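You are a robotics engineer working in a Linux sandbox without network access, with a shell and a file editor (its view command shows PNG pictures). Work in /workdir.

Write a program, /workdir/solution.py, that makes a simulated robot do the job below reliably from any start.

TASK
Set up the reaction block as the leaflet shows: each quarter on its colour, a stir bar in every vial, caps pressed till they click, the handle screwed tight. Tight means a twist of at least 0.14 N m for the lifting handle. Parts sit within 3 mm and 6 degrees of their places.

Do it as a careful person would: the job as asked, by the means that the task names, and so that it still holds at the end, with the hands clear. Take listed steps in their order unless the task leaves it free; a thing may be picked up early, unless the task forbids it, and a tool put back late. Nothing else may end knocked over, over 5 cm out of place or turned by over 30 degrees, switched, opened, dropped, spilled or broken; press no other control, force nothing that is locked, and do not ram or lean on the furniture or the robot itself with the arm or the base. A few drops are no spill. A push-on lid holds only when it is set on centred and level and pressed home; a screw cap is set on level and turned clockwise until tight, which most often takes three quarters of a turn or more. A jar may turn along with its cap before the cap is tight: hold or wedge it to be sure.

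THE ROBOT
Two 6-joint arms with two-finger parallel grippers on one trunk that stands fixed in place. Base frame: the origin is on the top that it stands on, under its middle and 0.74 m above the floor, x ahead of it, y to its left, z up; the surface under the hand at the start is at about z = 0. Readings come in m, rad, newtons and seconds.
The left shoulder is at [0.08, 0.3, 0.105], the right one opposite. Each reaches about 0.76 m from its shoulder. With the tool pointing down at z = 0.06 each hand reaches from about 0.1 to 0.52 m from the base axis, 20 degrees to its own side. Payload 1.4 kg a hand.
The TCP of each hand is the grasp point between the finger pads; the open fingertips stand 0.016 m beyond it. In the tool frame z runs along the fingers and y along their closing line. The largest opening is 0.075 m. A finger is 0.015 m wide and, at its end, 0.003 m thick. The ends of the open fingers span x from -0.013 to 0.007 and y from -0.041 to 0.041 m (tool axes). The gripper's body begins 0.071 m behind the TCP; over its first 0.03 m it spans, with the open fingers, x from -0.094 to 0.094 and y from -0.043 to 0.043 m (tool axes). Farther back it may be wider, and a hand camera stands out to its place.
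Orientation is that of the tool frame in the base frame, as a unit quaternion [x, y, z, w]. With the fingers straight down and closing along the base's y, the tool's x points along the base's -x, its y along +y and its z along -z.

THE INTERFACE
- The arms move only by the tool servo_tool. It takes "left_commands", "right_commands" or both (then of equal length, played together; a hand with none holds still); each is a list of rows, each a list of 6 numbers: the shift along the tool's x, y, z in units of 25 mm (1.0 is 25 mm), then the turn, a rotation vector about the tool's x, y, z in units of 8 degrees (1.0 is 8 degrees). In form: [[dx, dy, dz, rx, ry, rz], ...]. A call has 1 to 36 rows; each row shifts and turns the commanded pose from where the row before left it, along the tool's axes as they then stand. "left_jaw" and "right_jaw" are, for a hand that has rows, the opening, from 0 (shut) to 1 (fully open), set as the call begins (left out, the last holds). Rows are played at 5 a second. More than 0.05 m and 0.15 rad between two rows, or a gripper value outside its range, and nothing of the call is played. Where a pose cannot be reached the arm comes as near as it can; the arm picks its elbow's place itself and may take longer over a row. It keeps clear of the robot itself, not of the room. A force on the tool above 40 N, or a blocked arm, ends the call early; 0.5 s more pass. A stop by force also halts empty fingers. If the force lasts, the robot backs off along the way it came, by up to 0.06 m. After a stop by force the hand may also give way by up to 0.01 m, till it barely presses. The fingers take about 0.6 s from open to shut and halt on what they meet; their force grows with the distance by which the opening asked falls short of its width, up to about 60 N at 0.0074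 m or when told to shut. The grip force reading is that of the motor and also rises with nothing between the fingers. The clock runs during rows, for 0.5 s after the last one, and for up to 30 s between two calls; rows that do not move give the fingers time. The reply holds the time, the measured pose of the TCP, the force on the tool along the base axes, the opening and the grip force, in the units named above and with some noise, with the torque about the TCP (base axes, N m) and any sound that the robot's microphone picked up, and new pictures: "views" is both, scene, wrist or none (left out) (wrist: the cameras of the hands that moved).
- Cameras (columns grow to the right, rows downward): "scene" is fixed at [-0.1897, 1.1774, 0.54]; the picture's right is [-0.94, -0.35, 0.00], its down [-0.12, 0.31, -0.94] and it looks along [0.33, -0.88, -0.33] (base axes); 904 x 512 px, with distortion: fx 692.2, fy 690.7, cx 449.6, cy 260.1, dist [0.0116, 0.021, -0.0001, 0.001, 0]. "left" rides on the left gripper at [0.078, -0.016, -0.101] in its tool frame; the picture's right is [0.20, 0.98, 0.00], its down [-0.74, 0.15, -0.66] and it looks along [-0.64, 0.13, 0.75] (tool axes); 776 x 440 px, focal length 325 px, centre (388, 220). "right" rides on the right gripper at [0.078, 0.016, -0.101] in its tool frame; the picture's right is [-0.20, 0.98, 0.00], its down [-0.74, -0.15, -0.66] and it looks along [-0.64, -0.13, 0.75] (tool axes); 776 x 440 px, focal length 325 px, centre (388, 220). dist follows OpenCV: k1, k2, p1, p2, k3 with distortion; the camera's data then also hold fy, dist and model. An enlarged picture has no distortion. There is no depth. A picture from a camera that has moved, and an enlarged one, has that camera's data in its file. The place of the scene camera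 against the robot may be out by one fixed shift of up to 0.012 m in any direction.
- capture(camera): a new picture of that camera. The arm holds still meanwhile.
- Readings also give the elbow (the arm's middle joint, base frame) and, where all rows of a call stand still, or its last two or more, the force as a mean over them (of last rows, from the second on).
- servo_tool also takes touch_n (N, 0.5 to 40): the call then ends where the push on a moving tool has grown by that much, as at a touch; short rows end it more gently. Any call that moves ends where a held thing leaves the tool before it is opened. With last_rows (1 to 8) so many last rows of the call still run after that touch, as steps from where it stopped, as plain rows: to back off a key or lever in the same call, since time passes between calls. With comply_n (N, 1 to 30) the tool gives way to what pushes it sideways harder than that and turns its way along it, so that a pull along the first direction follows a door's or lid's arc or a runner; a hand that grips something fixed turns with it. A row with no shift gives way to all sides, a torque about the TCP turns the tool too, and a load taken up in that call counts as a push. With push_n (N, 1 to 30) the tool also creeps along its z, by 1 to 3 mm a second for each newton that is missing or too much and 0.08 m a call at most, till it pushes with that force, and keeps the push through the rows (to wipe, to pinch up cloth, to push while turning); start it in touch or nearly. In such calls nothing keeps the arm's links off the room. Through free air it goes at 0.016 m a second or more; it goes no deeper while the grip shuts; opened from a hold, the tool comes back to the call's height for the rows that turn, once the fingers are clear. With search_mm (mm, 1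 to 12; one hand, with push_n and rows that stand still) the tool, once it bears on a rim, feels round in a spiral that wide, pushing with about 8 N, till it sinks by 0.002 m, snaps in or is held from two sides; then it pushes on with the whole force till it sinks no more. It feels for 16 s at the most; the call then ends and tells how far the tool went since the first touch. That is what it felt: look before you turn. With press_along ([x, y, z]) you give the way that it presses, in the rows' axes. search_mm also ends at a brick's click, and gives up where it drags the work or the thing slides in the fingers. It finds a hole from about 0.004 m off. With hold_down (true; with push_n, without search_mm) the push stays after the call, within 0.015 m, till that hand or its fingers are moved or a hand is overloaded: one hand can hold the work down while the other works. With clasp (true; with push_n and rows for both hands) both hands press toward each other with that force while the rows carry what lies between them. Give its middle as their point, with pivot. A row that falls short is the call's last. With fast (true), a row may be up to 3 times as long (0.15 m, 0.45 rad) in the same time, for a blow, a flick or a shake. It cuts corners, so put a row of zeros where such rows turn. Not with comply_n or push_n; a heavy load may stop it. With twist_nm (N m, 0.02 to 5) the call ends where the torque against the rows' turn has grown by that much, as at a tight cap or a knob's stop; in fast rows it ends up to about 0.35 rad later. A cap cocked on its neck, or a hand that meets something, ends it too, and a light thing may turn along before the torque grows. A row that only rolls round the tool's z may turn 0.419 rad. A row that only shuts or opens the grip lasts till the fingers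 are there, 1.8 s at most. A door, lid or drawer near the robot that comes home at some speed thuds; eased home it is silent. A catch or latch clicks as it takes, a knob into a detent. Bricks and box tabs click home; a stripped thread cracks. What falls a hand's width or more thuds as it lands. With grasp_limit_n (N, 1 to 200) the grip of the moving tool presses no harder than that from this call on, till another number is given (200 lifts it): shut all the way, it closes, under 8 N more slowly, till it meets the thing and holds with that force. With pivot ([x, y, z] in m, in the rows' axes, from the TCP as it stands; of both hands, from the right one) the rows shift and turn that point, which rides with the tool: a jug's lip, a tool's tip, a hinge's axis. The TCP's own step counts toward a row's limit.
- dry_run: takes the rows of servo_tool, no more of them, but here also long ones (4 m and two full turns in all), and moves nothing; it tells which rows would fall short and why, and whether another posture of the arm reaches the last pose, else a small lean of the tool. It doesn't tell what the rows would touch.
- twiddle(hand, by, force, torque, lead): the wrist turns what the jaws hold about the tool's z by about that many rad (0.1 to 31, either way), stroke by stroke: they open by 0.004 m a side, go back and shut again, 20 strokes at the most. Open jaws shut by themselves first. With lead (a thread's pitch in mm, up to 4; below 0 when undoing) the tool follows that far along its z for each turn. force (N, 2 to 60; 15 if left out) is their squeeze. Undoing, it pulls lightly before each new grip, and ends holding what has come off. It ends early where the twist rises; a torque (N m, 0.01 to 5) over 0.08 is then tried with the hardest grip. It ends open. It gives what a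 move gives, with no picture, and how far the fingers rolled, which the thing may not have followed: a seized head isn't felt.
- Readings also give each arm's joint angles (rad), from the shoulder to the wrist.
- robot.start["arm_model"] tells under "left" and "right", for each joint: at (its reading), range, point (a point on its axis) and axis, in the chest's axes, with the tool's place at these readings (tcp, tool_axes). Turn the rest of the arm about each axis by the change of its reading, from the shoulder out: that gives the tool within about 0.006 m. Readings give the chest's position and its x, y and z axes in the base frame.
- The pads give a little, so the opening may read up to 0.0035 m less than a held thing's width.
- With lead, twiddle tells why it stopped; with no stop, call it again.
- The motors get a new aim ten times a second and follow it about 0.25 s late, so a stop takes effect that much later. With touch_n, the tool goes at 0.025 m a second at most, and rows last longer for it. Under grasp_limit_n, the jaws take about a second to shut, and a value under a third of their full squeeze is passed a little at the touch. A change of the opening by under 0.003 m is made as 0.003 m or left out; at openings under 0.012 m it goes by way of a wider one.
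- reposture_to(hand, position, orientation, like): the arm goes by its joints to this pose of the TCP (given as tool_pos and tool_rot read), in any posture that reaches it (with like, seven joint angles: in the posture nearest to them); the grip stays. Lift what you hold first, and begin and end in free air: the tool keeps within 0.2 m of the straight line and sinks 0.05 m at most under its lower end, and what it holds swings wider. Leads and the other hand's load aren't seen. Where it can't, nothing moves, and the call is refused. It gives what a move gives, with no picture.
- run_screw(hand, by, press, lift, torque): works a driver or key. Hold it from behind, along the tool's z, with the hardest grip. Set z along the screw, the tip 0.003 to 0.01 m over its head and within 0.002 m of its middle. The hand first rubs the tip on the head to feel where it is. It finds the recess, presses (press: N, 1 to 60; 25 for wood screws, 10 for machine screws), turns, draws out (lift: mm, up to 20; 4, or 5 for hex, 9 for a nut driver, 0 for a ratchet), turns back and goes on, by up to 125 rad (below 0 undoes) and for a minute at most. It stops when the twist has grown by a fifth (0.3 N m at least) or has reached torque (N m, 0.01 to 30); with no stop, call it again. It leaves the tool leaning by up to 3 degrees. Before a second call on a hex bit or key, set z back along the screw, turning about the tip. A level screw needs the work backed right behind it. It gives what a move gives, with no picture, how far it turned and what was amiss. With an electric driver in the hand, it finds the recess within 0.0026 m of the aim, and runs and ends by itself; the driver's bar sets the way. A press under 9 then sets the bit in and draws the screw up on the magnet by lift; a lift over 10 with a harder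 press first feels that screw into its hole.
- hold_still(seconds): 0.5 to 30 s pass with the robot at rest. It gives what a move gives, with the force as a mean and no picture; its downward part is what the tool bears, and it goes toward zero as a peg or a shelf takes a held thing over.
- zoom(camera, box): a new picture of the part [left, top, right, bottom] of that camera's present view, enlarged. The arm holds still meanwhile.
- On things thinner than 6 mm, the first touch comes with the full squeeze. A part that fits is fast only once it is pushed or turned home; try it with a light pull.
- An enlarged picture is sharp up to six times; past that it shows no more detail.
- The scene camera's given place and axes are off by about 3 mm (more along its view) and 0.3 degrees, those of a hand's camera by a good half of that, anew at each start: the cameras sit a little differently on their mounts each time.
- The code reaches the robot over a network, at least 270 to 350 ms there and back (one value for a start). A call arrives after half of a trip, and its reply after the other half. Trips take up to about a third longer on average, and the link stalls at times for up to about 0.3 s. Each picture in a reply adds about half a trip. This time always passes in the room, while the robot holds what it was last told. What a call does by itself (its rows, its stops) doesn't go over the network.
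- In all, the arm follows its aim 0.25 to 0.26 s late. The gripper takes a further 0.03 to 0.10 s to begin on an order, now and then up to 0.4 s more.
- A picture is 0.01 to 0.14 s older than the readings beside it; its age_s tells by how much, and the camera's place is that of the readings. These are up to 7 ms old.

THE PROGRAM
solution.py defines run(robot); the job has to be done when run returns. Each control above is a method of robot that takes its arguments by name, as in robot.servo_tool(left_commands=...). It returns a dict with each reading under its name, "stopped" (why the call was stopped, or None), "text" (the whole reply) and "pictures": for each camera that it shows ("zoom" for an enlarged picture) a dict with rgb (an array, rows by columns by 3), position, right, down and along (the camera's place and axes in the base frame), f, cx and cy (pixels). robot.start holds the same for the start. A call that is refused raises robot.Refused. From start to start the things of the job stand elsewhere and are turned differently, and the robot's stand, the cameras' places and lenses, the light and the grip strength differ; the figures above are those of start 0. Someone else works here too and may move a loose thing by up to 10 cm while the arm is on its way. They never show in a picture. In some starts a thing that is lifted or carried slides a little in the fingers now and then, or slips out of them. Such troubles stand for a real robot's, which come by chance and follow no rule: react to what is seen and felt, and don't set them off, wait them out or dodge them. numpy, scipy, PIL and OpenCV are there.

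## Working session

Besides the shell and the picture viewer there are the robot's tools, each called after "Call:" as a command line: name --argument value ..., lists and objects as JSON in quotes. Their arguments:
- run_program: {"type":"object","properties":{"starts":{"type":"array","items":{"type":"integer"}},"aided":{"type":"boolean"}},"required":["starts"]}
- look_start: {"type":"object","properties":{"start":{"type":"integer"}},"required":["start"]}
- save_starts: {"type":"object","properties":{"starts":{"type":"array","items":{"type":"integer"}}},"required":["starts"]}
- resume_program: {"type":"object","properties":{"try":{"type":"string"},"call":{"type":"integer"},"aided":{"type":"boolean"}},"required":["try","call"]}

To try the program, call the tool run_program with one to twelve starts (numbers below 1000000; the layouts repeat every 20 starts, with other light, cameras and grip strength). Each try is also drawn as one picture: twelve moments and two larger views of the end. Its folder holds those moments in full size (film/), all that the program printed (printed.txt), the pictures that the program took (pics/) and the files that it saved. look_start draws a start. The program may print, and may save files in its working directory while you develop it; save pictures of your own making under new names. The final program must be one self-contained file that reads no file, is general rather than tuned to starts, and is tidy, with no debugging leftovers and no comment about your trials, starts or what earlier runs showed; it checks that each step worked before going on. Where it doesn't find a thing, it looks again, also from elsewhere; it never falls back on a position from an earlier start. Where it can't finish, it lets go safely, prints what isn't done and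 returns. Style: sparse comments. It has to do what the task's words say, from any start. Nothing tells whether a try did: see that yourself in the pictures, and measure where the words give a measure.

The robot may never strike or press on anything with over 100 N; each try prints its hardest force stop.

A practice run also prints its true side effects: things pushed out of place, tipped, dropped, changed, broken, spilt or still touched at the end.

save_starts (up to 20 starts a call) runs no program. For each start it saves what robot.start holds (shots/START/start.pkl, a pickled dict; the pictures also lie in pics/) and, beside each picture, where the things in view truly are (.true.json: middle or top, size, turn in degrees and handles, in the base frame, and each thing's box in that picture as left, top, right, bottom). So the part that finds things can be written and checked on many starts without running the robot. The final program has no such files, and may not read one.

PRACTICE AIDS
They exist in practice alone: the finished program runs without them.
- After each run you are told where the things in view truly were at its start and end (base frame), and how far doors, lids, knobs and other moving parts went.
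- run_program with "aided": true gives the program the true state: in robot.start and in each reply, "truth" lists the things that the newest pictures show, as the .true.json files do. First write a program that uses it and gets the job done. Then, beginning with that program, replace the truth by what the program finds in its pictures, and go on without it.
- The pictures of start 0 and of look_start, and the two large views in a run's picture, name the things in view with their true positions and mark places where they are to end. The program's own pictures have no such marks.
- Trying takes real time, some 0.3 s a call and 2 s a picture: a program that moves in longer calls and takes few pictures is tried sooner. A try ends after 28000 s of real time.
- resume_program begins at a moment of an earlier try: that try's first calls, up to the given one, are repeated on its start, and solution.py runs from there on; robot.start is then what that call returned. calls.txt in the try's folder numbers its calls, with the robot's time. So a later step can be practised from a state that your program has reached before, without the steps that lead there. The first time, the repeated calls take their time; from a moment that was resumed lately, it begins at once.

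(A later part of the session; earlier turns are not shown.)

```bash
cd /workdir; cat src/c_view.py src/d_fit.py
```

```text
FINGER = np.array([[0.016, -0.005, 0.0035], [-0.010, -0.027, 0.0086], [-0.032, -0.046, 0.016],
                   [-0.046, -0.060, 0.023], [-0.057, -0.094, 0.027], [-0.072, -0.094, 0.027]])
FINGER_EDGE = 0.007


def finger_slices(gap):
    """Corners of both fingers, level by level, in the tool frame: (2, levels, 4, 3)."""
    return np.array([[[[x, side * (gap / 2 + t), z] for x in (FINGER_EDGE, back) for t in (0, thick)]
                      for z, back, thick in FINGER] for side in (-1, 1)])


class View:
    def __init__(self, picture, arm):
        self.arm, self.joints, self.gap = arm, arm.joints(), arm.gap
        self.f, self.centre = picture["f"], np.array([picture["cx"], picture["cy"]]) - 0.5
        self.size = np.array(picture["rgb"].shape[1::-1])
        balanced = picture["rgb"][..., :3].astype(np.float32) * arm.balance
        self.smooth = np.clip(cv2.GaussianBlur(balanced, (0, 0), 0.7) + 0.5, 0, 255).astype(np.uint8)
        self.update()
        self.free = self.unmasked()

    def update(self):
        self.expected = self.arm.true_pose(self.joints) @ self.arm.lens
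        self.place(self.expected)

    def strayed(self):
        return change(self.expected, self.cam)

    def place(self, cam):
        self.cam, self.eye, self.back, self.tool = cam, cam[:3, 3], inv(cam), cam @ inv(self.arm.lens)

    def nudge(self, x):
        self.place(nudged(self.cam, x))

    def pixel(self, P):
        Q = put(self.back, P)
        return self.centre + self.f * Q[..., :2] / np.maximum(Q[..., 2:], 0.005)

    def ray(self, uv):
        d = (np.asarray(uv, float) - self.centre) / self.f
        return unit(np.concatenate([d, np.ones(d.shape[:-1] + (1,))], -1) @ self.cam[:3, :3].T)

    def at_height(self, uv, z):
        d = self.ray(uv)
        return self.eye + d * (z - self.eye[2]) / np.minimum(d[..., 2:], -0.02)

    def inside(self, uv, border=2):
        return ((uv > border) & (uv < self.size - 1 - border)).all(-1)

    def cover(self, bodies):
        """The pixels that these convex bodies take up."""
        mask = np.zeros(self.smooth.shape[:2], np.uint8)
        for P in bodies:
            P = P[put(self.back, P)[:, 2] > 0.005]
            if len(P):
                cv2.fillConvexPoly(mask, cv2.convexHull(np.round(np.clip(self.pixel(P), -9000, 9000)).astype(np.int32)), 1)
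        k = 2 * int(self.f * 0.006) + 1
        return cv2.dilate(mask, np.ones((k, k), np.uint8)) > 0

    def unmasked(self):
        body = grid((-0.09, 0.009), (-0.045, 0.045), (-0.07, -0.088))
        fingers = [f[k:k + 2].reshape(-1, 3) for f in finger_slices(self.gap) for k in range(len(f) - 1)]
        return ~self.cover(put(self.tool, P) for P in fingers + [body])

    def pick(self, image, uv):
        i = np.clip(uv + 0.5, 0, self.size - 1).astype(int)
        return image[i[..., 1], i[..., 0]]

    def open_at(self, uv):
        return self.inside(uv) & self.pick(self.free, uv)

    def sample(self, uv, image=None):
        image = self.smooth if image is None else image
        flat = np.clip(uv.reshape(-1, 2), 0, self.size - 1.001)
        i = flat.astype(int)
        a, b = (flat - i).T.reshape((2, -1) + (1,) * (image.ndim - 2))
        x, y = i.T
        out = (image[y, x] * (1 - a) + image[y, x + 1] * a) * (1 - b) + (image[y + 1, x] * (1 - a) + image[y + 1, x + 1] * a) * b
        return out.reshape(uv.shape[:-1] + image.shape[2:])




HUES = {"red": 0, "orange": 24, "yellow": 46, "green": 134, "blue": 222, "teal": 165}


def hsv(rgb):
    flat = np.asarray(rgb, np.float32).reshape(-1, 1, 3) / 255
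    return cv2.cvtColor(flat, cv2.COLOR_RGB2HSV).reshape(np.shape(rgb))


def ramp(x, zero, one):
    return np.clip((x - zero) / (one - zero), 0, 1)


def likeness(rgb, paint):
    h, s, v = np.moveaxis(hsv(rgb), -1, 0)
    if paint in HUES:
        wide = 2.0 if paint in ("green", "blue") else 1.0
        return ramp(abs((h - HUES[paint] + 180) % 360 - 180), 16 * wide, 8 * wide) * ramp(s, 0.3, 0.45) * ramp(v, 0.03, 0.08)
    if paint == "white":
        return ramp(s, 0.3, 0.18) * ramp(v, 0.2, 0.35)
    if paint == "black":
        return ramp(v, 0.4, 0.25)
    return ramp(s, 0.5, 0.3)


def contrast(inner, outer, paint):
    """How much the step between two colours looks like the border of a face with that paint."""
    step = (inner - outer) / (40 + (inner + outer).mean(-1, keepdims=True) / 2)
    lighter = step.mean(-1)
    size = abs(lighter) + 1.5 * norm(step - lighter[..., None])
    if paint == "label":
        return np.maximum(lighter, 0) / (abs(lighter) + 0.08) * likeness(inner, "white")
    if paint == "band":
        return size / (size + 0.12) * likeness(inner, "white") * (0.6 + 0.4 * (lighter > 0))
    if paint in ("rim", "fold", "fine"):
        beyond = likeness(outer, "orange")
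        return size / (size + 0.15) * likeness(inner, "orange") * (1 - 0.7 * beyond if paint == "rim" else beyond)
    return size / (size + 0.15) * (0.7 if paint == "glass" else likeness(inner, paint))


def hidden(P, eye, blockers):
    way = unit(eye - P)
    out = np.zeros(len(P), bool)
    steps = np.r_[np.arange(0.0015, 0.07, 0.002), np.arange(0.07, 0.16, 0.004)]
    for shape, T in blockers:
        middle = put(T, shape.middle) - P
        near = np.flatnonzero(~out & (norm(np.cross(middle, way)) < shape.bound))
        if len(near):
            Q = put(inv(T), (P[near, None] + way[near, None] * steps[:, None]).reshape(-1, 3))
            out[near] = shape.hides(Q).reshape(len(near), -1).any(1)
    return out


class Trace:
    """The edges of one part that one view can show."""

    def __init__(self, view, part, others=()):
        self.view, self.part = view, part
        T = part.pose_in(view)
        edges = part.shape.edges(put(inv(T), view.eye))
        P, along, inward = (np.concatenate([e[k] for e in edges]) for k in range(3))
        paint = np.concatenate([[e[3]] * len(e[0]) for e in edges])
        keep = view.open_at(view.pixel(put(T, P))) & ((paint != "fine") | (view.f > 2500 * norm(view.eye - T[:3, 3])))
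        keep[keep] = ~hidden(put(T, P[keep]), view.eye, [(p.shape, p.pose_in(view)) for p in {part, *others}])
        self.P, self.along, self.inward, self.paint = P[keep], along[keep], inward[keep], paint[keep]

    def project(self):
        view, T = self.view, self.part.pose_in(self.view)
        self.world = put(T, self.P)
        self.uv = view.pixel(self.world)
        self.scale = view.f / np.maximum(put(view.back, self.world)[:, 2], 0.02)

    def orient(self):
        self.project()
        view, T = self.view, self.part.pose_in(self.view)
        self.tangent = unit(view.pixel(put(T, self.P + 1e-4 * self.along)) - self.uv)
        normal = self.tangent[:, ::-1] * [1, -1]
        side = ((view.pixel(put(T, self.P + 1e-4 * self.inward)) - self.uv) * normal).sum(1)
        self.normal = normal * np.where(side < 0, -1, 1)[:, None]

    def border(self, inner, outer):
        """How much each pair of colours looks like the two sides of its edge."""
        strength = np.zeros(inner.shape[:-1])
        for paint in set(self.paint):
            i = self.paint == paint
            strength[i] = contrast(inner[i], outer[i], paint)
        return strength

    def votes(self, shifts):
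        """How much of the outline fits after each of these shifts in the picture."""
        sides = [self.uv[:, None] + shifts + (self.normal * self.scale[:, None] * d)[:, None] for d in (0.001, -0.001)]
        strength = self.border(*(np.float32(self.view.pick(self.view.smooth, uv)) for uv in sides))
        return (strength * self.view.open_at(sides[0]) * self.view.open_at(sides[1])).sum(0)

    def search(self, reach):
        self.orient()
        view, width = self.view, np.maximum(reach * self.scale, 1.5)
        k = np.arange(-10, 11)
        step = np.maximum(width / 5, 0.7)
        spots = self.uv[:, None] + self.normal[:, None] * (step[:, None] * k)[..., None]
        colours = sum(view.sample(spots + self.tangent[:, None] * t) for t in (-2, 0, 2)) / 3
        strength = self.border(colours[:, 2:], colours[:, :-2]) * view.open_at(spots[:, 2:]) * view.open_at(spots[:, :-2])
        slope = norm(colours[:, 2:] - colours[:, :-2]) + 1e-3
        peak = (slope[:, 1:-1] >= slope[:, 2:]) & (slope[:, 1:-1] >= slope[:, :-2])
        strength = strength[:, 1:-1] * peak
        best = (strength * np.exp(-0.5 * (step[:, None] * k[2:-2] / width[:, None]) ** 2)).argmax(1)
        rows = np.arange(len(best))
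        a, b, c = (slope[rows, best + j] for j in range(3))
        offset = step * (k[2:-2][best] + np.clip((a - c) / np.minimum(2 * (a + c - 2 * b), -1e-6), -0.5, 0.5))
        self.found, self.strength = self.uv + self.normal * offset[:, None], strength[rows, best]

    def misfit(self):
        """Distances (m) from the edges found, and the directions in which they were measured."""
        self.project()
        view = self.view
        lean = -((self.uv - view.centre) * self.normal).sum(1) / view.f
        return ((self.found - self.uv) * self.normal).sum(1) / self.scale, np.c_[self.normal, lean] @ view.cam[:3, :3].T

    def agreement(self):
        error = self.misfit()[0]
        return ramp(self.strength, 0.08, 0.3) * (abs(error) < 0.0004 + 0.7 / self.scale)


def best_shift(views, parts, others, span, axes=np.eye(3), steps=21):
    """The shift of the parts, up to span each way, with which their outlines as a whole fit the pictures best, and its score."""
    shifts, score = grid(*[np.linspace(-span, span, steps)] * len(axes)) @ axes, 0
    for view in views:
        traces = [t for t in (Trace(view, part, [*parts, *others]) for part in parts) if len(t.P)]
        for t in traces:
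            t.orient()
            middle, step = t.world.mean(0), span / (0.6 * steps) * t.scale.mean()
            moves = np.round((view.pixel(middle + shifts) - view.pixel(middle)) / step) @ [1, 1j]
            cells, index = np.unique(moves, return_inverse=True)
            score = score + t.votes(np.c_[cells.real, cells.imag] * step)[index] / (sum(len(t.P) for t in traces) + 5)
    score = score - 0.06 * (norm(shifts) / span) ** 2
    return shifts[score.argmax()], score.max()


def agreement(traces):
    """How many points of these traces lie on an edge, as a share, and how many there are."""
    votes = np.concatenate([t.agreement() for t in traces] + [[]])
    return votes.sum() / (len(votes) + 3), len(votes)


def closeness(views):
    """A finer measure than agreement, for choosing between fits that both agree."""
    votes = np.concatenate([t.strength * np.exp(-0.5 * (t.misfit()[0] / (0.0001 + 0.5 / t.scale)) ** 2) for v in views for t in v.traces] + [[]])
    return votes.sum() / (len(votes) + 30)


def lever(direction, P, origin):
    return np.c_[direction, np.cross(P - origin, direction)]


def adjust(views, parts, others=(), reach=0.004, loose=(0.0007, 0.15 * DEG)):
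    """Moves parts and cameras, each as far as its doubt allows, till model edges lie on picture edges."""
    things = [*parts, *views]
    slot = {t: slice(6 * k, 6 * k + 6) for k, t in enumerate(things)}
    prior = np.zeros((6 * len(things),) * 2)
    for t in things:
        prior[slot[t], slot[t]] = np.linalg.inv(t.doubt) if t in parts else np.diag(np.repeat(loose, 3) ** -2.0)
    x = np.concatenate([t.strayed() for t in things])
    traces = []
    for k, width in enumerate(np.geomspace(reach, 0.0003, 7)):
        if k in (0, 2, 4):
            traces = [t for t in (Trace(v, p, [*parts, *others]) for v in views for p in parts) if len(t.P)]
        for t in traces:
            t.search(width)
        for shrink in (1.0, 0.6, 0.4):
            H, g = prior.copy(), -prior @ x
            for t in traces:
                error, direction = t.misfit()
                noise = np.hypot(0.0002, 0.6 / t.scale)
                weight = t.strength / (noise ** 2 + (width / 4) ** 2) / (1 + (error / (shrink * width + noise)) ** 2) ** 2
                J = np.zeros((len(error), len(x)))
                J[:, slot[t.part]] = lever(direction, t.world, t.part.pose_in(t.view)[:3, 3])
                if t.part.holder is not t.view.arm:
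                    J[:, slot[t.view]] = -lever(direction, t.world, t.view.eye)
                H += J.T @ (J * weight[:, None])
                g += J.T @ (weight * error)
            d = np.linalg.solve(H, g)
            x += d
            for t in things:
                t.nudge(d[slot[t]])
    spread = np.linalg.inv(H)
    for p in parts:
        p.match, p.points = agreement(t for t in traces if t.part is p)
    for v in views:
        v.spread, v.traces = spread[slot[v], slot[v]], [t for t in traces if t.view is v]
```

```bash
cd /workdir; cat src/e_arm.py src/f_room.py
```

```text
DOWN, CLOCKWISE = -np.eye(6)[[2, 5]]
# Doubt about each joint's zero, its sag under gravity and its play, and about the camera's mount.
MODEL_DOUBT = np.r_[[3 * DEG] * 6, np.array([1e-4, 0.04, 0.04, 0.15, 0.4, 0.2]) * DEG, np.array([0.06] + [0.03] * 5) * DEG,
                    [0.0015] * 3, [0.25 * DEG] * 3]
MODEL_USUAL = np.r_[np.zeros(6), np.array([0, 0.07, 0.04, 0.3, 0.7, 0.3]) * DEG, np.array([0.12] + [0.03] * 5) * DEG, np.zeros(6)]


def torques(base, q, point, wrench):
    """What a force and a torque at that point do to each joint."""
    upper, fore, wrist, tool = links(base, q)
    yaw_point = put(wrist, EX * WRIST)
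    points = np.array([base, upper[:3, 3], fore[:3, 3], wrist[:3, 3], yaw_point, yaw_point])
    axes = np.array([EZ, upper[:3, 1], upper[:3, 1], upper[:3, 1], wrist[:3, 2], tool[:3, 2]])
    return ((np.cross(np.asarray(point)[..., None, :] - points, wrench[:3]) + wrench[3:]) * axes).sum(-1)


def gravity_torques(base, q):
    upper, fore, wrist, tool = links(base, q)
    centres = [(upper + fore)[:3, 3] / 2, (fore + wrist)[:3, 3] / 2, put(wrist, EX * WRIST), put(tool, np.array([-0.035, 0, -0.09]))]
    masses = np.array([1.2, 1.0, 0.5, 0.9])[:, None] * (np.arange(6) <= np.array([1, 2, 3, 5])[:, None])
    return (masses * torques(base, q, centres, 9.8 * DOWN)).sum(0)


class Model:
    """Where the hand and its camera truly are, given what the motors read."""

    def __init__(self, name, start):
        self.name, self.side = name, 1 if name == "left" else -1
        self.base = np.array([0.06, 0.3 * self.side, 0])
        self.mount = pose([0.0776, -0.016 * self.side, -0.101], about(2, (90 - 11.72 * self.side) * DEG) @ about(0, -41.07 * DEG))
        self.params, self.link, self.drift, self.balance = MODEL_USUAL.copy(), None, np.zeros(6), np.ones(3, np.float32)
        self.read(start)
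        picture = start["pictures"][name]
        self.optics, view = (picture["f"], picture["cx"], picture["cy"]), View(picture, self)
        fingers = np.median(view.smooth[cv2.erode(np.uint8(~view.free), np.ones((15, 15))) > 0], axis=0) + 1
        self.balance = np.float32(fingers.mean() / fingers)

    def read(self, reply):
        a = reply[self.name + "_joint angles"]
        self.q = np.array([-self.side * a[0], a[1], a[3], a[4], self.side * (a[5] - np.pi / 2), -self.side * a[6]])
        self.link = self.q if self.link is None else np.clip(self.link, self.q - 0.002, self.q + 0.002)
        self.gap = reply[self.name + "_finger_gap"]
        self.wrench = np.r_[reply[self.name + "_force"], reply[self.name + "_wrist_torque"]]

    def joints(self):
        return self.q, gravity_torques(self.base, self.q), (self.q - self.link) / 0.002

    def true_angles(self, joints):
        q, torque, play = joints
        return q + self.params[:6] + self.params[6:12] * torque - self.params[12:18] * play + self.drift

    def true_pose(self, joints):
        return forward(self.base, self.true_angles(joints))

    @property
    def angles(self):
        return self.true_angles(self.joints())

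    @property
    def tool(self):
        return forward(self.base, self.angles)

    @property
    def lens(self):
        return nudged(self.mount, self.params[18:])


def calibrate(arms, stirrer, sightings):
    """Fits both arms' models and the stirrer's place to the camera poses that were measured against the stirrer."""
    start, n = stirrer.T, len(MODEL_USUAL)
    doubt = np.r_[MODEL_DOUBT, MODEL_DOUBT, 0.1, 0.1, 0.001, 0.1 * DEG, 0.1 * DEG, 1.0]

    def misfit(x):
        for k, arm in enumerate(arms):
            arm.params = MODEL_USUAL + (x * doubt)[k * n:k * n + n]
        stirrer.T = nudged(start, (x * doubt)[-6:])
        return np.array([weight @ change(arm.true_pose(joints) @ arm.lens, stirrer.T @ seen) for arm, joints, seen, weight in sightings])

    x = np.r_[np.concatenate([arm.params - MODEL_USUAL for arm in arms]), np.zeros(6)] / doubt
    for scale in (30, 10, 4, 4):
        r = misfit(x)
        trust = 1 / np.sqrt(1 + (norm(r) / scale) ** 2)[:, None]
        J = np.array([((misfit(x + 1e-4 * e) - r) * trust).ravel() / 1e-4 for e in np.eye(len(x))]).T
        x = x - np.linalg.solve(J.T @ J + np.eye(len(x)), J.T @ (r * trust).ravel() + x)
    return norm(misfit(x))


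def sighting(view, stirrer):
    noise = view.spread * 2 + np.diag(np.repeat([0.0004, 0.08 * DEG], 3) ** 2)
    return view.arm, view.joints, inv(stirrer.T) @ view.cam, np.linalg.inv(np.linalg.cholesky(noise))


FRICTION = np.array([4.7, 8.5, 9.2, 6.5, 4, 4.7]) * 1e-3
LEAST_MOVE = np.array([0.8, 0.8, 0.9, 1.3, 1.8, 4]) * 1e-3
SAG = np.array([0, 0, -0.002, 0, 0, 0])
STIFFNESS = np.array([80, 80, 80, 10, 10, 10])
OPEN = 0.075


class Trouble(Exception):
    pass


class Slipped(Exception):
    pass


def eased(length, step):
    """Marks along a way, with the steps short at its start and shorter still at its end."""
    for n in itertools.count(1):
        steps = np.minimum(step, np.minimum(0.014 * np.arange(1, n + 1), 0.003 * 2.3 ** np.arange(n)[::-1].clip(0, 9)))
        if steps.sum() >= length:
            return np.r_[0, np.cumsum(steps)] * length / steps.sum()


class Arm(Model):
    """Moves along paths of true joint angles, and learns how far its joints trail their commands."""

    def __init__(self, cell, name):
        super().__init__(name, cell.robot.start)
        self.cell, self.held, self.jaw, self.stopped, self.aim, self.failed = cell, None, OPEN, None, None, []
        self.command, self.strain, self.sense = self.q.copy(), 0, np.zeros(6)
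        self.sag, self.friction = SAG.copy(), FRICTION.copy()

    def motor_angles(self, q):
        return q - self.params[:6] - self.params[6:12] * gravity_torques(self.base, q - self.params[:6]) - self.drift

    def leeway(self, q):
        return leeway(q - self.params[:6]) - 0.02

    def give(self, q, wrench, point=np.zeros(3)):
        """How far the joints yield when that point of the tool's frame exerts this force and torque."""
        return torques(self.base, q, put(forward(self.base, q), point), wrench) / STIFFNESS

    def strides(self, path):
        """The shift and the turn of the tool from each point of a path to the next."""
        tools = forward(self.base, path)
        D = inv(tools[:-1]) @ tools[1:]
        return D[:, :3, 3], turn_of(D[:, :3, :3])

    def play(self, commands, jaw=None, **options):
        if jaw is not None:
            self.jaw, options[self.name + "_jaw"] = jaw, float(np.clip(jaw / OPEN, 0, 1))
        marks = np.vstack([self.command, np.clip(commands, LOW - 0.1 * np.eye(6)[2], HIGH - 0.004)])
        shifts, turns = self.strides(marks)
        splits = np.maximum(norm(shifts) / 0.046, norm(turns) / 0.143).astype(int)
        commands = np.vstack([np.linspace(a, b, n + 2)[1:] for a, b, n in zip(marks, marks[1:], splits)])
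        for k in range(0, len(commands), 36):
            shifts, turns = self.strides(np.vstack([self.command, commands[k:k + 36]]))
            reply = self.cell.call("servo_tool", **{self.name + "_commands": np.c_[shifts / 0.025, turns / (8 * DEG)].tolist()}, **options)
            self.command = commands[k:k + 36][-1]
            self.stopped = reply["stopped"] or next((f"out of reach: {reply[key]}" for key in reply if "out of reach" in key), None)
            if self.stopped:
                log('STOPPED', self.stopped[:130])
                self.command, self.strain, self.sense = self.q.copy(), 0, np.zeros(6)
                break
        if self.held and (self.gap < self.held_gap - 0.005 or "left the tool" in (self.stopped or "")):
            raise Slipped("a part slipped out of the fingers")

    def bear(self, q, strain, step=0.006):
        """Commands these motor angles and some more, whether or not the arm can follow."""
        command, self.strain, self.sense = q + self.sag + strain, strain, np.zeros(6)
        shifts, turns = self.strides(np.array([self.command, command]))
        self.play(np.linspace(self.command, command, 2 + int(max(norm(shifts[0]), 0.25 * norm(turns[0])) / step))[1:])

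    def follow(self, path, step=0.035, free=True, push=0, **options):
        path = np.vstack([self.angles, path])
        shifts, turns = self.strides(path)
        effort = np.maximum.reduce([norm(shifts), norm(turns) * 0.28, abs(np.diff(path, axis=0)).max(1) * 0.28])
        time = np.r_[0, np.cumsum(effort + 1e-9)]
        path = np.array([np.interp(eased(time[-1], step), time, column) for column in path.T]).T
        idle = self.q + self.sag
        command = np.clip(self.command - self.strain, idle - 1.5 * self.friction, idle + 1.5 * self.friction)
        commands, rest, sense = [], path[0], np.zeros(6)
        for q in path[1:]:
            moves = abs(q - rest) > LEAST_MOVE
            sense, rest = np.where(moves, np.sign(q - rest), sense), np.where(moves, q, rest)
            command = np.where(moves, self.motor_angles(q) + self.sag + sense * (self.friction + self.params[12:18]), command)
            self.strain = self.give(q, push * DOWN, self.held.local[:3, 3]) if push else 0
            commands.append(command + self.strain)
        self.sense = np.where(sense, sense, self.sense)
        self.play(np.array(commands), **options)
        if free and not self.stopped:
            self.learn(sense)

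    def glide(self, T, step=0.012, **options):
        """Moves the tool in a straight line. Where the wrist is at its end, the tool leans instead."""
        start = self.tool
        d = change(start, T)
        shares = np.linspace(0, 1, 2 + int(max(norm(d[:3]) / 0.005, norm(d[3:]) / 0.03)))[1:]
        tools = np.array([nudged(start, d * s) for s in shares])
        q = inverse(self.base, tools)
        q[:, 3] = np.minimum(q[:, 3], HIGH[3] + self.params[3] - 0.01)
        self.follow(inverse(self.base, pose(tools[:, :3, 3], forward(self.base, q)[:, :3, :3])), step, **options)

    def miss(self, T, point):
        """How far a point of the tool's frame is from where it would be with the tool at T."""
        return put(self.tool, point) - put(T, point)

    def trim(self, T):
        """Adds what is missing to the command. A joint that has to turn back first crosses most of its band of friction."""
        error = np.clip(inverse(self.base, T) - self.angles, -0.03, 0.03)
        sense = np.sign(error) * (abs(error) > LEAST_MOVE)
        command = self.command + abs(sense) * (0.7 * error + (sense - self.sense) * (0.75 * self.friction + self.params[12:18]))
        self.sense = np.where(sense, sense, self.sense)
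        self.play(np.linspace(self.command, command, 3)[1:])

    def settle(self, T, point=np.zeros(3), within=0.001, tries=3):
        for k in range(tries):
            miss = self.miss(T, point)
            if norm(miss * [1, 1, 0.5]) > within:
                (self.glide if norm(miss) > 0.003 and k < 2 else self.trim)(T)

    def relax(self):
        self.bear(self.q, 0, 0.012)

    def grip(self, opening, **options):
        self.play(self.command[None], opening, **options)

    def align(self, view):
        self.drift = self.drift + inverse(self.base, view.tool) - self.true_angles(view.joints)
        view.update()

    def learn(self, sense):
        surplus = np.clip(self.command - self.q - self.sag - sense * self.friction, -0.007, 0.007) * abs(sense)
        self.sag += 0.5 * surplus
        self.friction = np.clip(self.friction + 0.15 * sense * surplus, 0.5 * FRICTION, 1.6 * FRICTION)
        excess = self.sag - np.clip(self.sag, SAG - 0.006, SAG + 0.006)
        self.sag, self.command = self.sag - excess, self.command - excess

    def wariness(self, tools):
        """Added costs for tool poses like those at which something has gone wrong."""
        return sum(0.9 * ramp(norm(((tools - T)[..., :3, :] * [1, 1, 1, 8]).reshape(tools.shape[:-2] + (12,))), 0.7, 0.2) for T in self.failed)


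def finger_points():
    points = []
    for z in np.array([16, 13, 10, 6, 2, -3, -8, -14, -21, -29, -38, -47, -57, -71]) * 1e-3:
        back, thick = (np.interp(-z, -FINGER[:, 0], FINGER[:, k]) for k in (1, 2))
        points += [grid(np.linspace(back, FINGER_EDGE, 2 + int((FINGER_EDGE - back) / (0.006 - z / 7))), (0, thick), [z])]
    return np.vstack(points)


def barrel(r, centres, R=np.eye(3), n=8):
    return (np.array(centres)[:, None] + r * heading(np.arange(n) * 2 * np.pi / n) @ R.T).reshape(-1, 3)


FINGER_POINTS = finger_points()
BODY_POINTS = np.vstack([grid(np.linspace(-0.094, 0.009, 8), np.linspace(-0.043, 0.043, 7), [-0.071]),
                         grid(np.linspace(-0.094, 0.009, 4), (-0.043, 0.043), [-0.09]),
                         barrel(0.03, [[-0.044, 0, z] for z in (-0.115, -0.14, -0.165, -0.19)])])
CAMERA_POINTS = np.vstack([grid((0.064, 0.079, 0.094), (-0.031, -0.016, 0), (-0.087, -0.102, -0.118)), grid((0.025, 0.045), (-0.02, 0), (-0.095, -0.115))])
WRIST_POINTS = np.vstack([grid((0.013, 0.05, 0.1), (-0.03, 0.03), (0.03, 0.1)), barrel(0.035, [[0, -0.035, 0], [0, 0.035, 0]], about(0, np.pi / 2), 6)])
FORE_POINTS = barrel(0.032, [[x, 0, 0.06] for x in (0.06, 0.11, 0.16, 0.2)], about(1, np.pi / 2), 6)
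FAR = 0.03
FLOOR_GRID = grid(np.arange(0.06, 0.66, 0.004), np.arange(-0.6, 0.68, 0.004), [0])
HIGH_POSTURE = [-0.2, 1.45, 1.3, 0]


def hand_points(arm, gap):
    finger = FINGER_POINTS + np.asarray(gap)[..., None, None] * EY / 2
    rest = np.vstack([BODY_POINTS, CAMERA_POINTS * [1, arm.side, 1]])
    return np.concatenate([finger, finger * [1, -1, 1], np.broadcast_to(rest, finger.shape[:-2] + rest.shape)], -2)


@functools.lru_cache(None)
def skin(shape):
    P = np.vstack([e[0] for eye in heading(np.arange(3.0)) for e in shape.edges(eye)])
    return P[np.unique(np.round(P / 0.005), axis=0, return_index=True)[1]]


def load_of(arm):
    return put(arm.held.local, skin(arm.held.shape)) if arm.held else None


class Room:
    """Everything known to stand about, and the ways between."""

    def __init__(self):
        self.parts, self.ground = [], 0.105
        self.fixtures = [Part(Post(0.06, 0.08), pose()), Part(Post(0.045, 0.6), pose())]
        self.fixtures += [Part(Post(0.05, 0.15), pose([0.06, y, 0])) for y in (-0.3, 0.3)]

    def obstacles(self, skip=()):
        return [p for p in self.parts + self.fixtures if p not in skip and not p.holder]

    def distance(self, P, skip=(), floor=None):
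        """How far each set of points (..., n, 3) keeps from everything, counted up to FAR."""
        sets = P.reshape((-1,) + P.shape[-2:])
        low, high = sets.min(1), sets.max(1)
        out = np.minimum(low[:, 2] - (self.ground if floor is None else floor), FAR)
        for part in self.obstacles(skip):
            middle, reach = put(part.T, part.shape.middle), part.shape.bound + FAR
            rows = np.flatnonzero((norm(np.clip(middle, low, high) - middle) < reach) & (out > -0.004))
            if len(rows):
                D = sets[rows] - middle
                i, j = np.nonzero(np.einsum("ijk,ijk->ij", D, D) < reach ** 2)
                np.minimum.at(out, rows[i], part.shape.distance(D[i, j] @ part.T[:3, :3] + part.shape.middle))
        return out.reshape(P.shape[:-2])

    def clearance(self, arm, q, gap, load=None, skip=(), floor=None):
        upper, fore, wrist, tool = links(arm.base, q)
        hand = hand_points(arm, gap) if load is None else np.vstack([hand_points(arm, gap), load])
        hand = put(tool, hand)
        some = hand[..., ::3, :]
        own = [tube(put(inv(upper), some), 0, 0.055, 0, UPPER), tube(some - arm.base, 0, 0.065, 0, 0.165), tube(some, 0, 0.065, 0, 0.6)]
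        return np.minimum(3 * np.min(own, (0, -1)), self.distance(np.concatenate([hand, put(wrist, WRIST_POINTS), put(fore, FORE_POINTS)], -2), skip, floor))

    def dimness(self, eyes, targets, skip=()):
        """A cost for looking at the targets from a low angle, or past other things."""
        way = unit(eyes - targets)
        rays = np.reshape(targets, (-1, 1, 3)) + way[:, None] * np.arange(0.015, 0.11, 0.008)[:, None]
        return 0.7 * (1 - way[:, 2] ** 2) + 1.3 * ramp(self.distance(rays, skip, -1), 0.012, -0.003)

    def lowest(self, arm, q, gap):
        return put(forward(arm.base, q), hand_points(arm, gap))[..., 2].min(-1)

    def free_spots(self, parts):
        """Level places on the table or a board, clear of everything, some for one arm and some for the other."""
        size, (bare, height) = max(parts[0].shape.outer + 0.004, 0.024), self.level
        P = (FLOOR_GRID + height[:, None] * EZ)[(bare > size) & (abs(FLOOR_GRID[:, 1]) < 0.5) & (FLOOR_GRID[:, 0] > 0.1)]
        body = barrel(size, [EZ * 0.02, EZ * 0.05])
        clear = self.distance(P[:, None] + np.vstack([body, EZ * 0.02]), parts if len(parts) == 1 else (), -1)
        P, clear = P[clear > 0.012], clear[clear > 0.012]
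        reach = np.array([abs(radius(P - arm.base) - 0.3) for arm in self.arms])
        out = []
        for worry in [reach.max(0), reach[0], reach[1]] * 2 + [reach.max(0)] * 2:
            crowded = sum(ramp(radius(P - p), 0.09, 0.04) for p in out)
            if len(P):
                out.append(P[(np.maximum(worry, 0.03) - 3 * clear + crowded).argmin()])
        return np.reshape(out, (-1, 3))

    def surplus(self, arm, corners, gap, load):
        """A path through the corners, and by how much it is clearer than it needs to be."""
        path = np.vstack([np.linspace(a, b, 2 + int(abs(b - a).max() / 0.02)) for a, b in zip(corners, corners[1:])])
        clear = self.clearance(arm, path, gap, load)
        run = np.r_[0, np.cumsum(norm(np.diff(forward(arm.base, path)[:, :3, 3], axis=0)))]
        wanted = np.minimum(0.02, np.minimum(min(clear[0], 0.005) + 0.1 * run, min(clear[-1], 0.005) + 0.1 * (run[-1] - run)))
        return (clear - wanted).min(), path

    def escape(self, arm, q, gap, load):
        """A place a little way off in the open, which the hand reaches from q in a straight move."""
        tool = forward(arm.base, q)
        ways = grid(np.arange(12) * 30 * DEG, np.array([5, 30, 60]) * DEG)
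        ways = np.vstack([heading(ways[:, 0]) * np.cos(ways[:, 1:]) + EZ * np.sin(ways[:, 1:]), EZ, -tool[:3, 2]]) * 0.07
        J = (forward(arm.base, q + 1e-4 * np.eye(6)[:3])[:, :3, 3] - tool[:3, 3]) / 1e-4
        ends = np.vstack([inverse(arm.base, shifted(np.tile(tool, (len(ways), 1, 1)), ways)),
                          q + np.c_[ways @ np.linalg.inv(J), 0 * ways]])
        ends = ends[(arm.leeway(ends) > min(arm.leeway(q), 0) - 1e-6) & (abs(ends - q).max(1) < 0.8)]
        if not len(ends):
            return q
        share = np.linspace(0.12, 1, 8)
        clear = self.clearance(arm, q + (ends - q)[:, None] * share[:, None], gap, load)
        height = forward(arm.base, ends)[:, 2, 3]
        return ends[((clear - 0.01 * share).min(1) + 0.1 * clear.mean(1) + 0.03 * height).argmax()]

    def route(self, arm, goal, gap, start=None):
        """A path to the goal: straight in joint space or, if need be, with the shoulder raised on the way."""
        start, best = arm.angles if start is None else start, (-np.inf, None)
        load = load_of(arm)
        least = min(arm.leeway(start), arm.leeway(goal), 0) - 1e-6
        for cramped in (False, True):
            ends = [self.escape(arm, q, gap, load) if cramped else q for q in (start, goal)]
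            raised = [[q - [q[0] * swing, lift, 0, 0, 0, 0] for swing, lift in ((0, 0), (0, 0.12), (0, 0.25), (0, 0.45), (0.3, 0.25))]
                      + [np.r_[0.7 * q[0], HIGH_POSTURE, q[5]]] for q in ends]
            ways = [[raised[0][i], raised[1][j]] for i, j in sorted(itertools.product(range(6), repeat=2), key=sum)]
            for way in ways + [[raised[0][i], raised[0][5], raised[1][5], raised[1][i]] for i in (1, 2, 4)]:
                corners = [start, ends[0], *way, ends[1], goal]
                if arm.leeway(np.array(corners)).min() >= least:
                    best = max(best, self.surplus(arm, corners, gap, load), key=lambda b: b[0])
                    if best[0] > -0.001:
                        return best[1]
        return best[1] if best[0] > -0.008 else None
```

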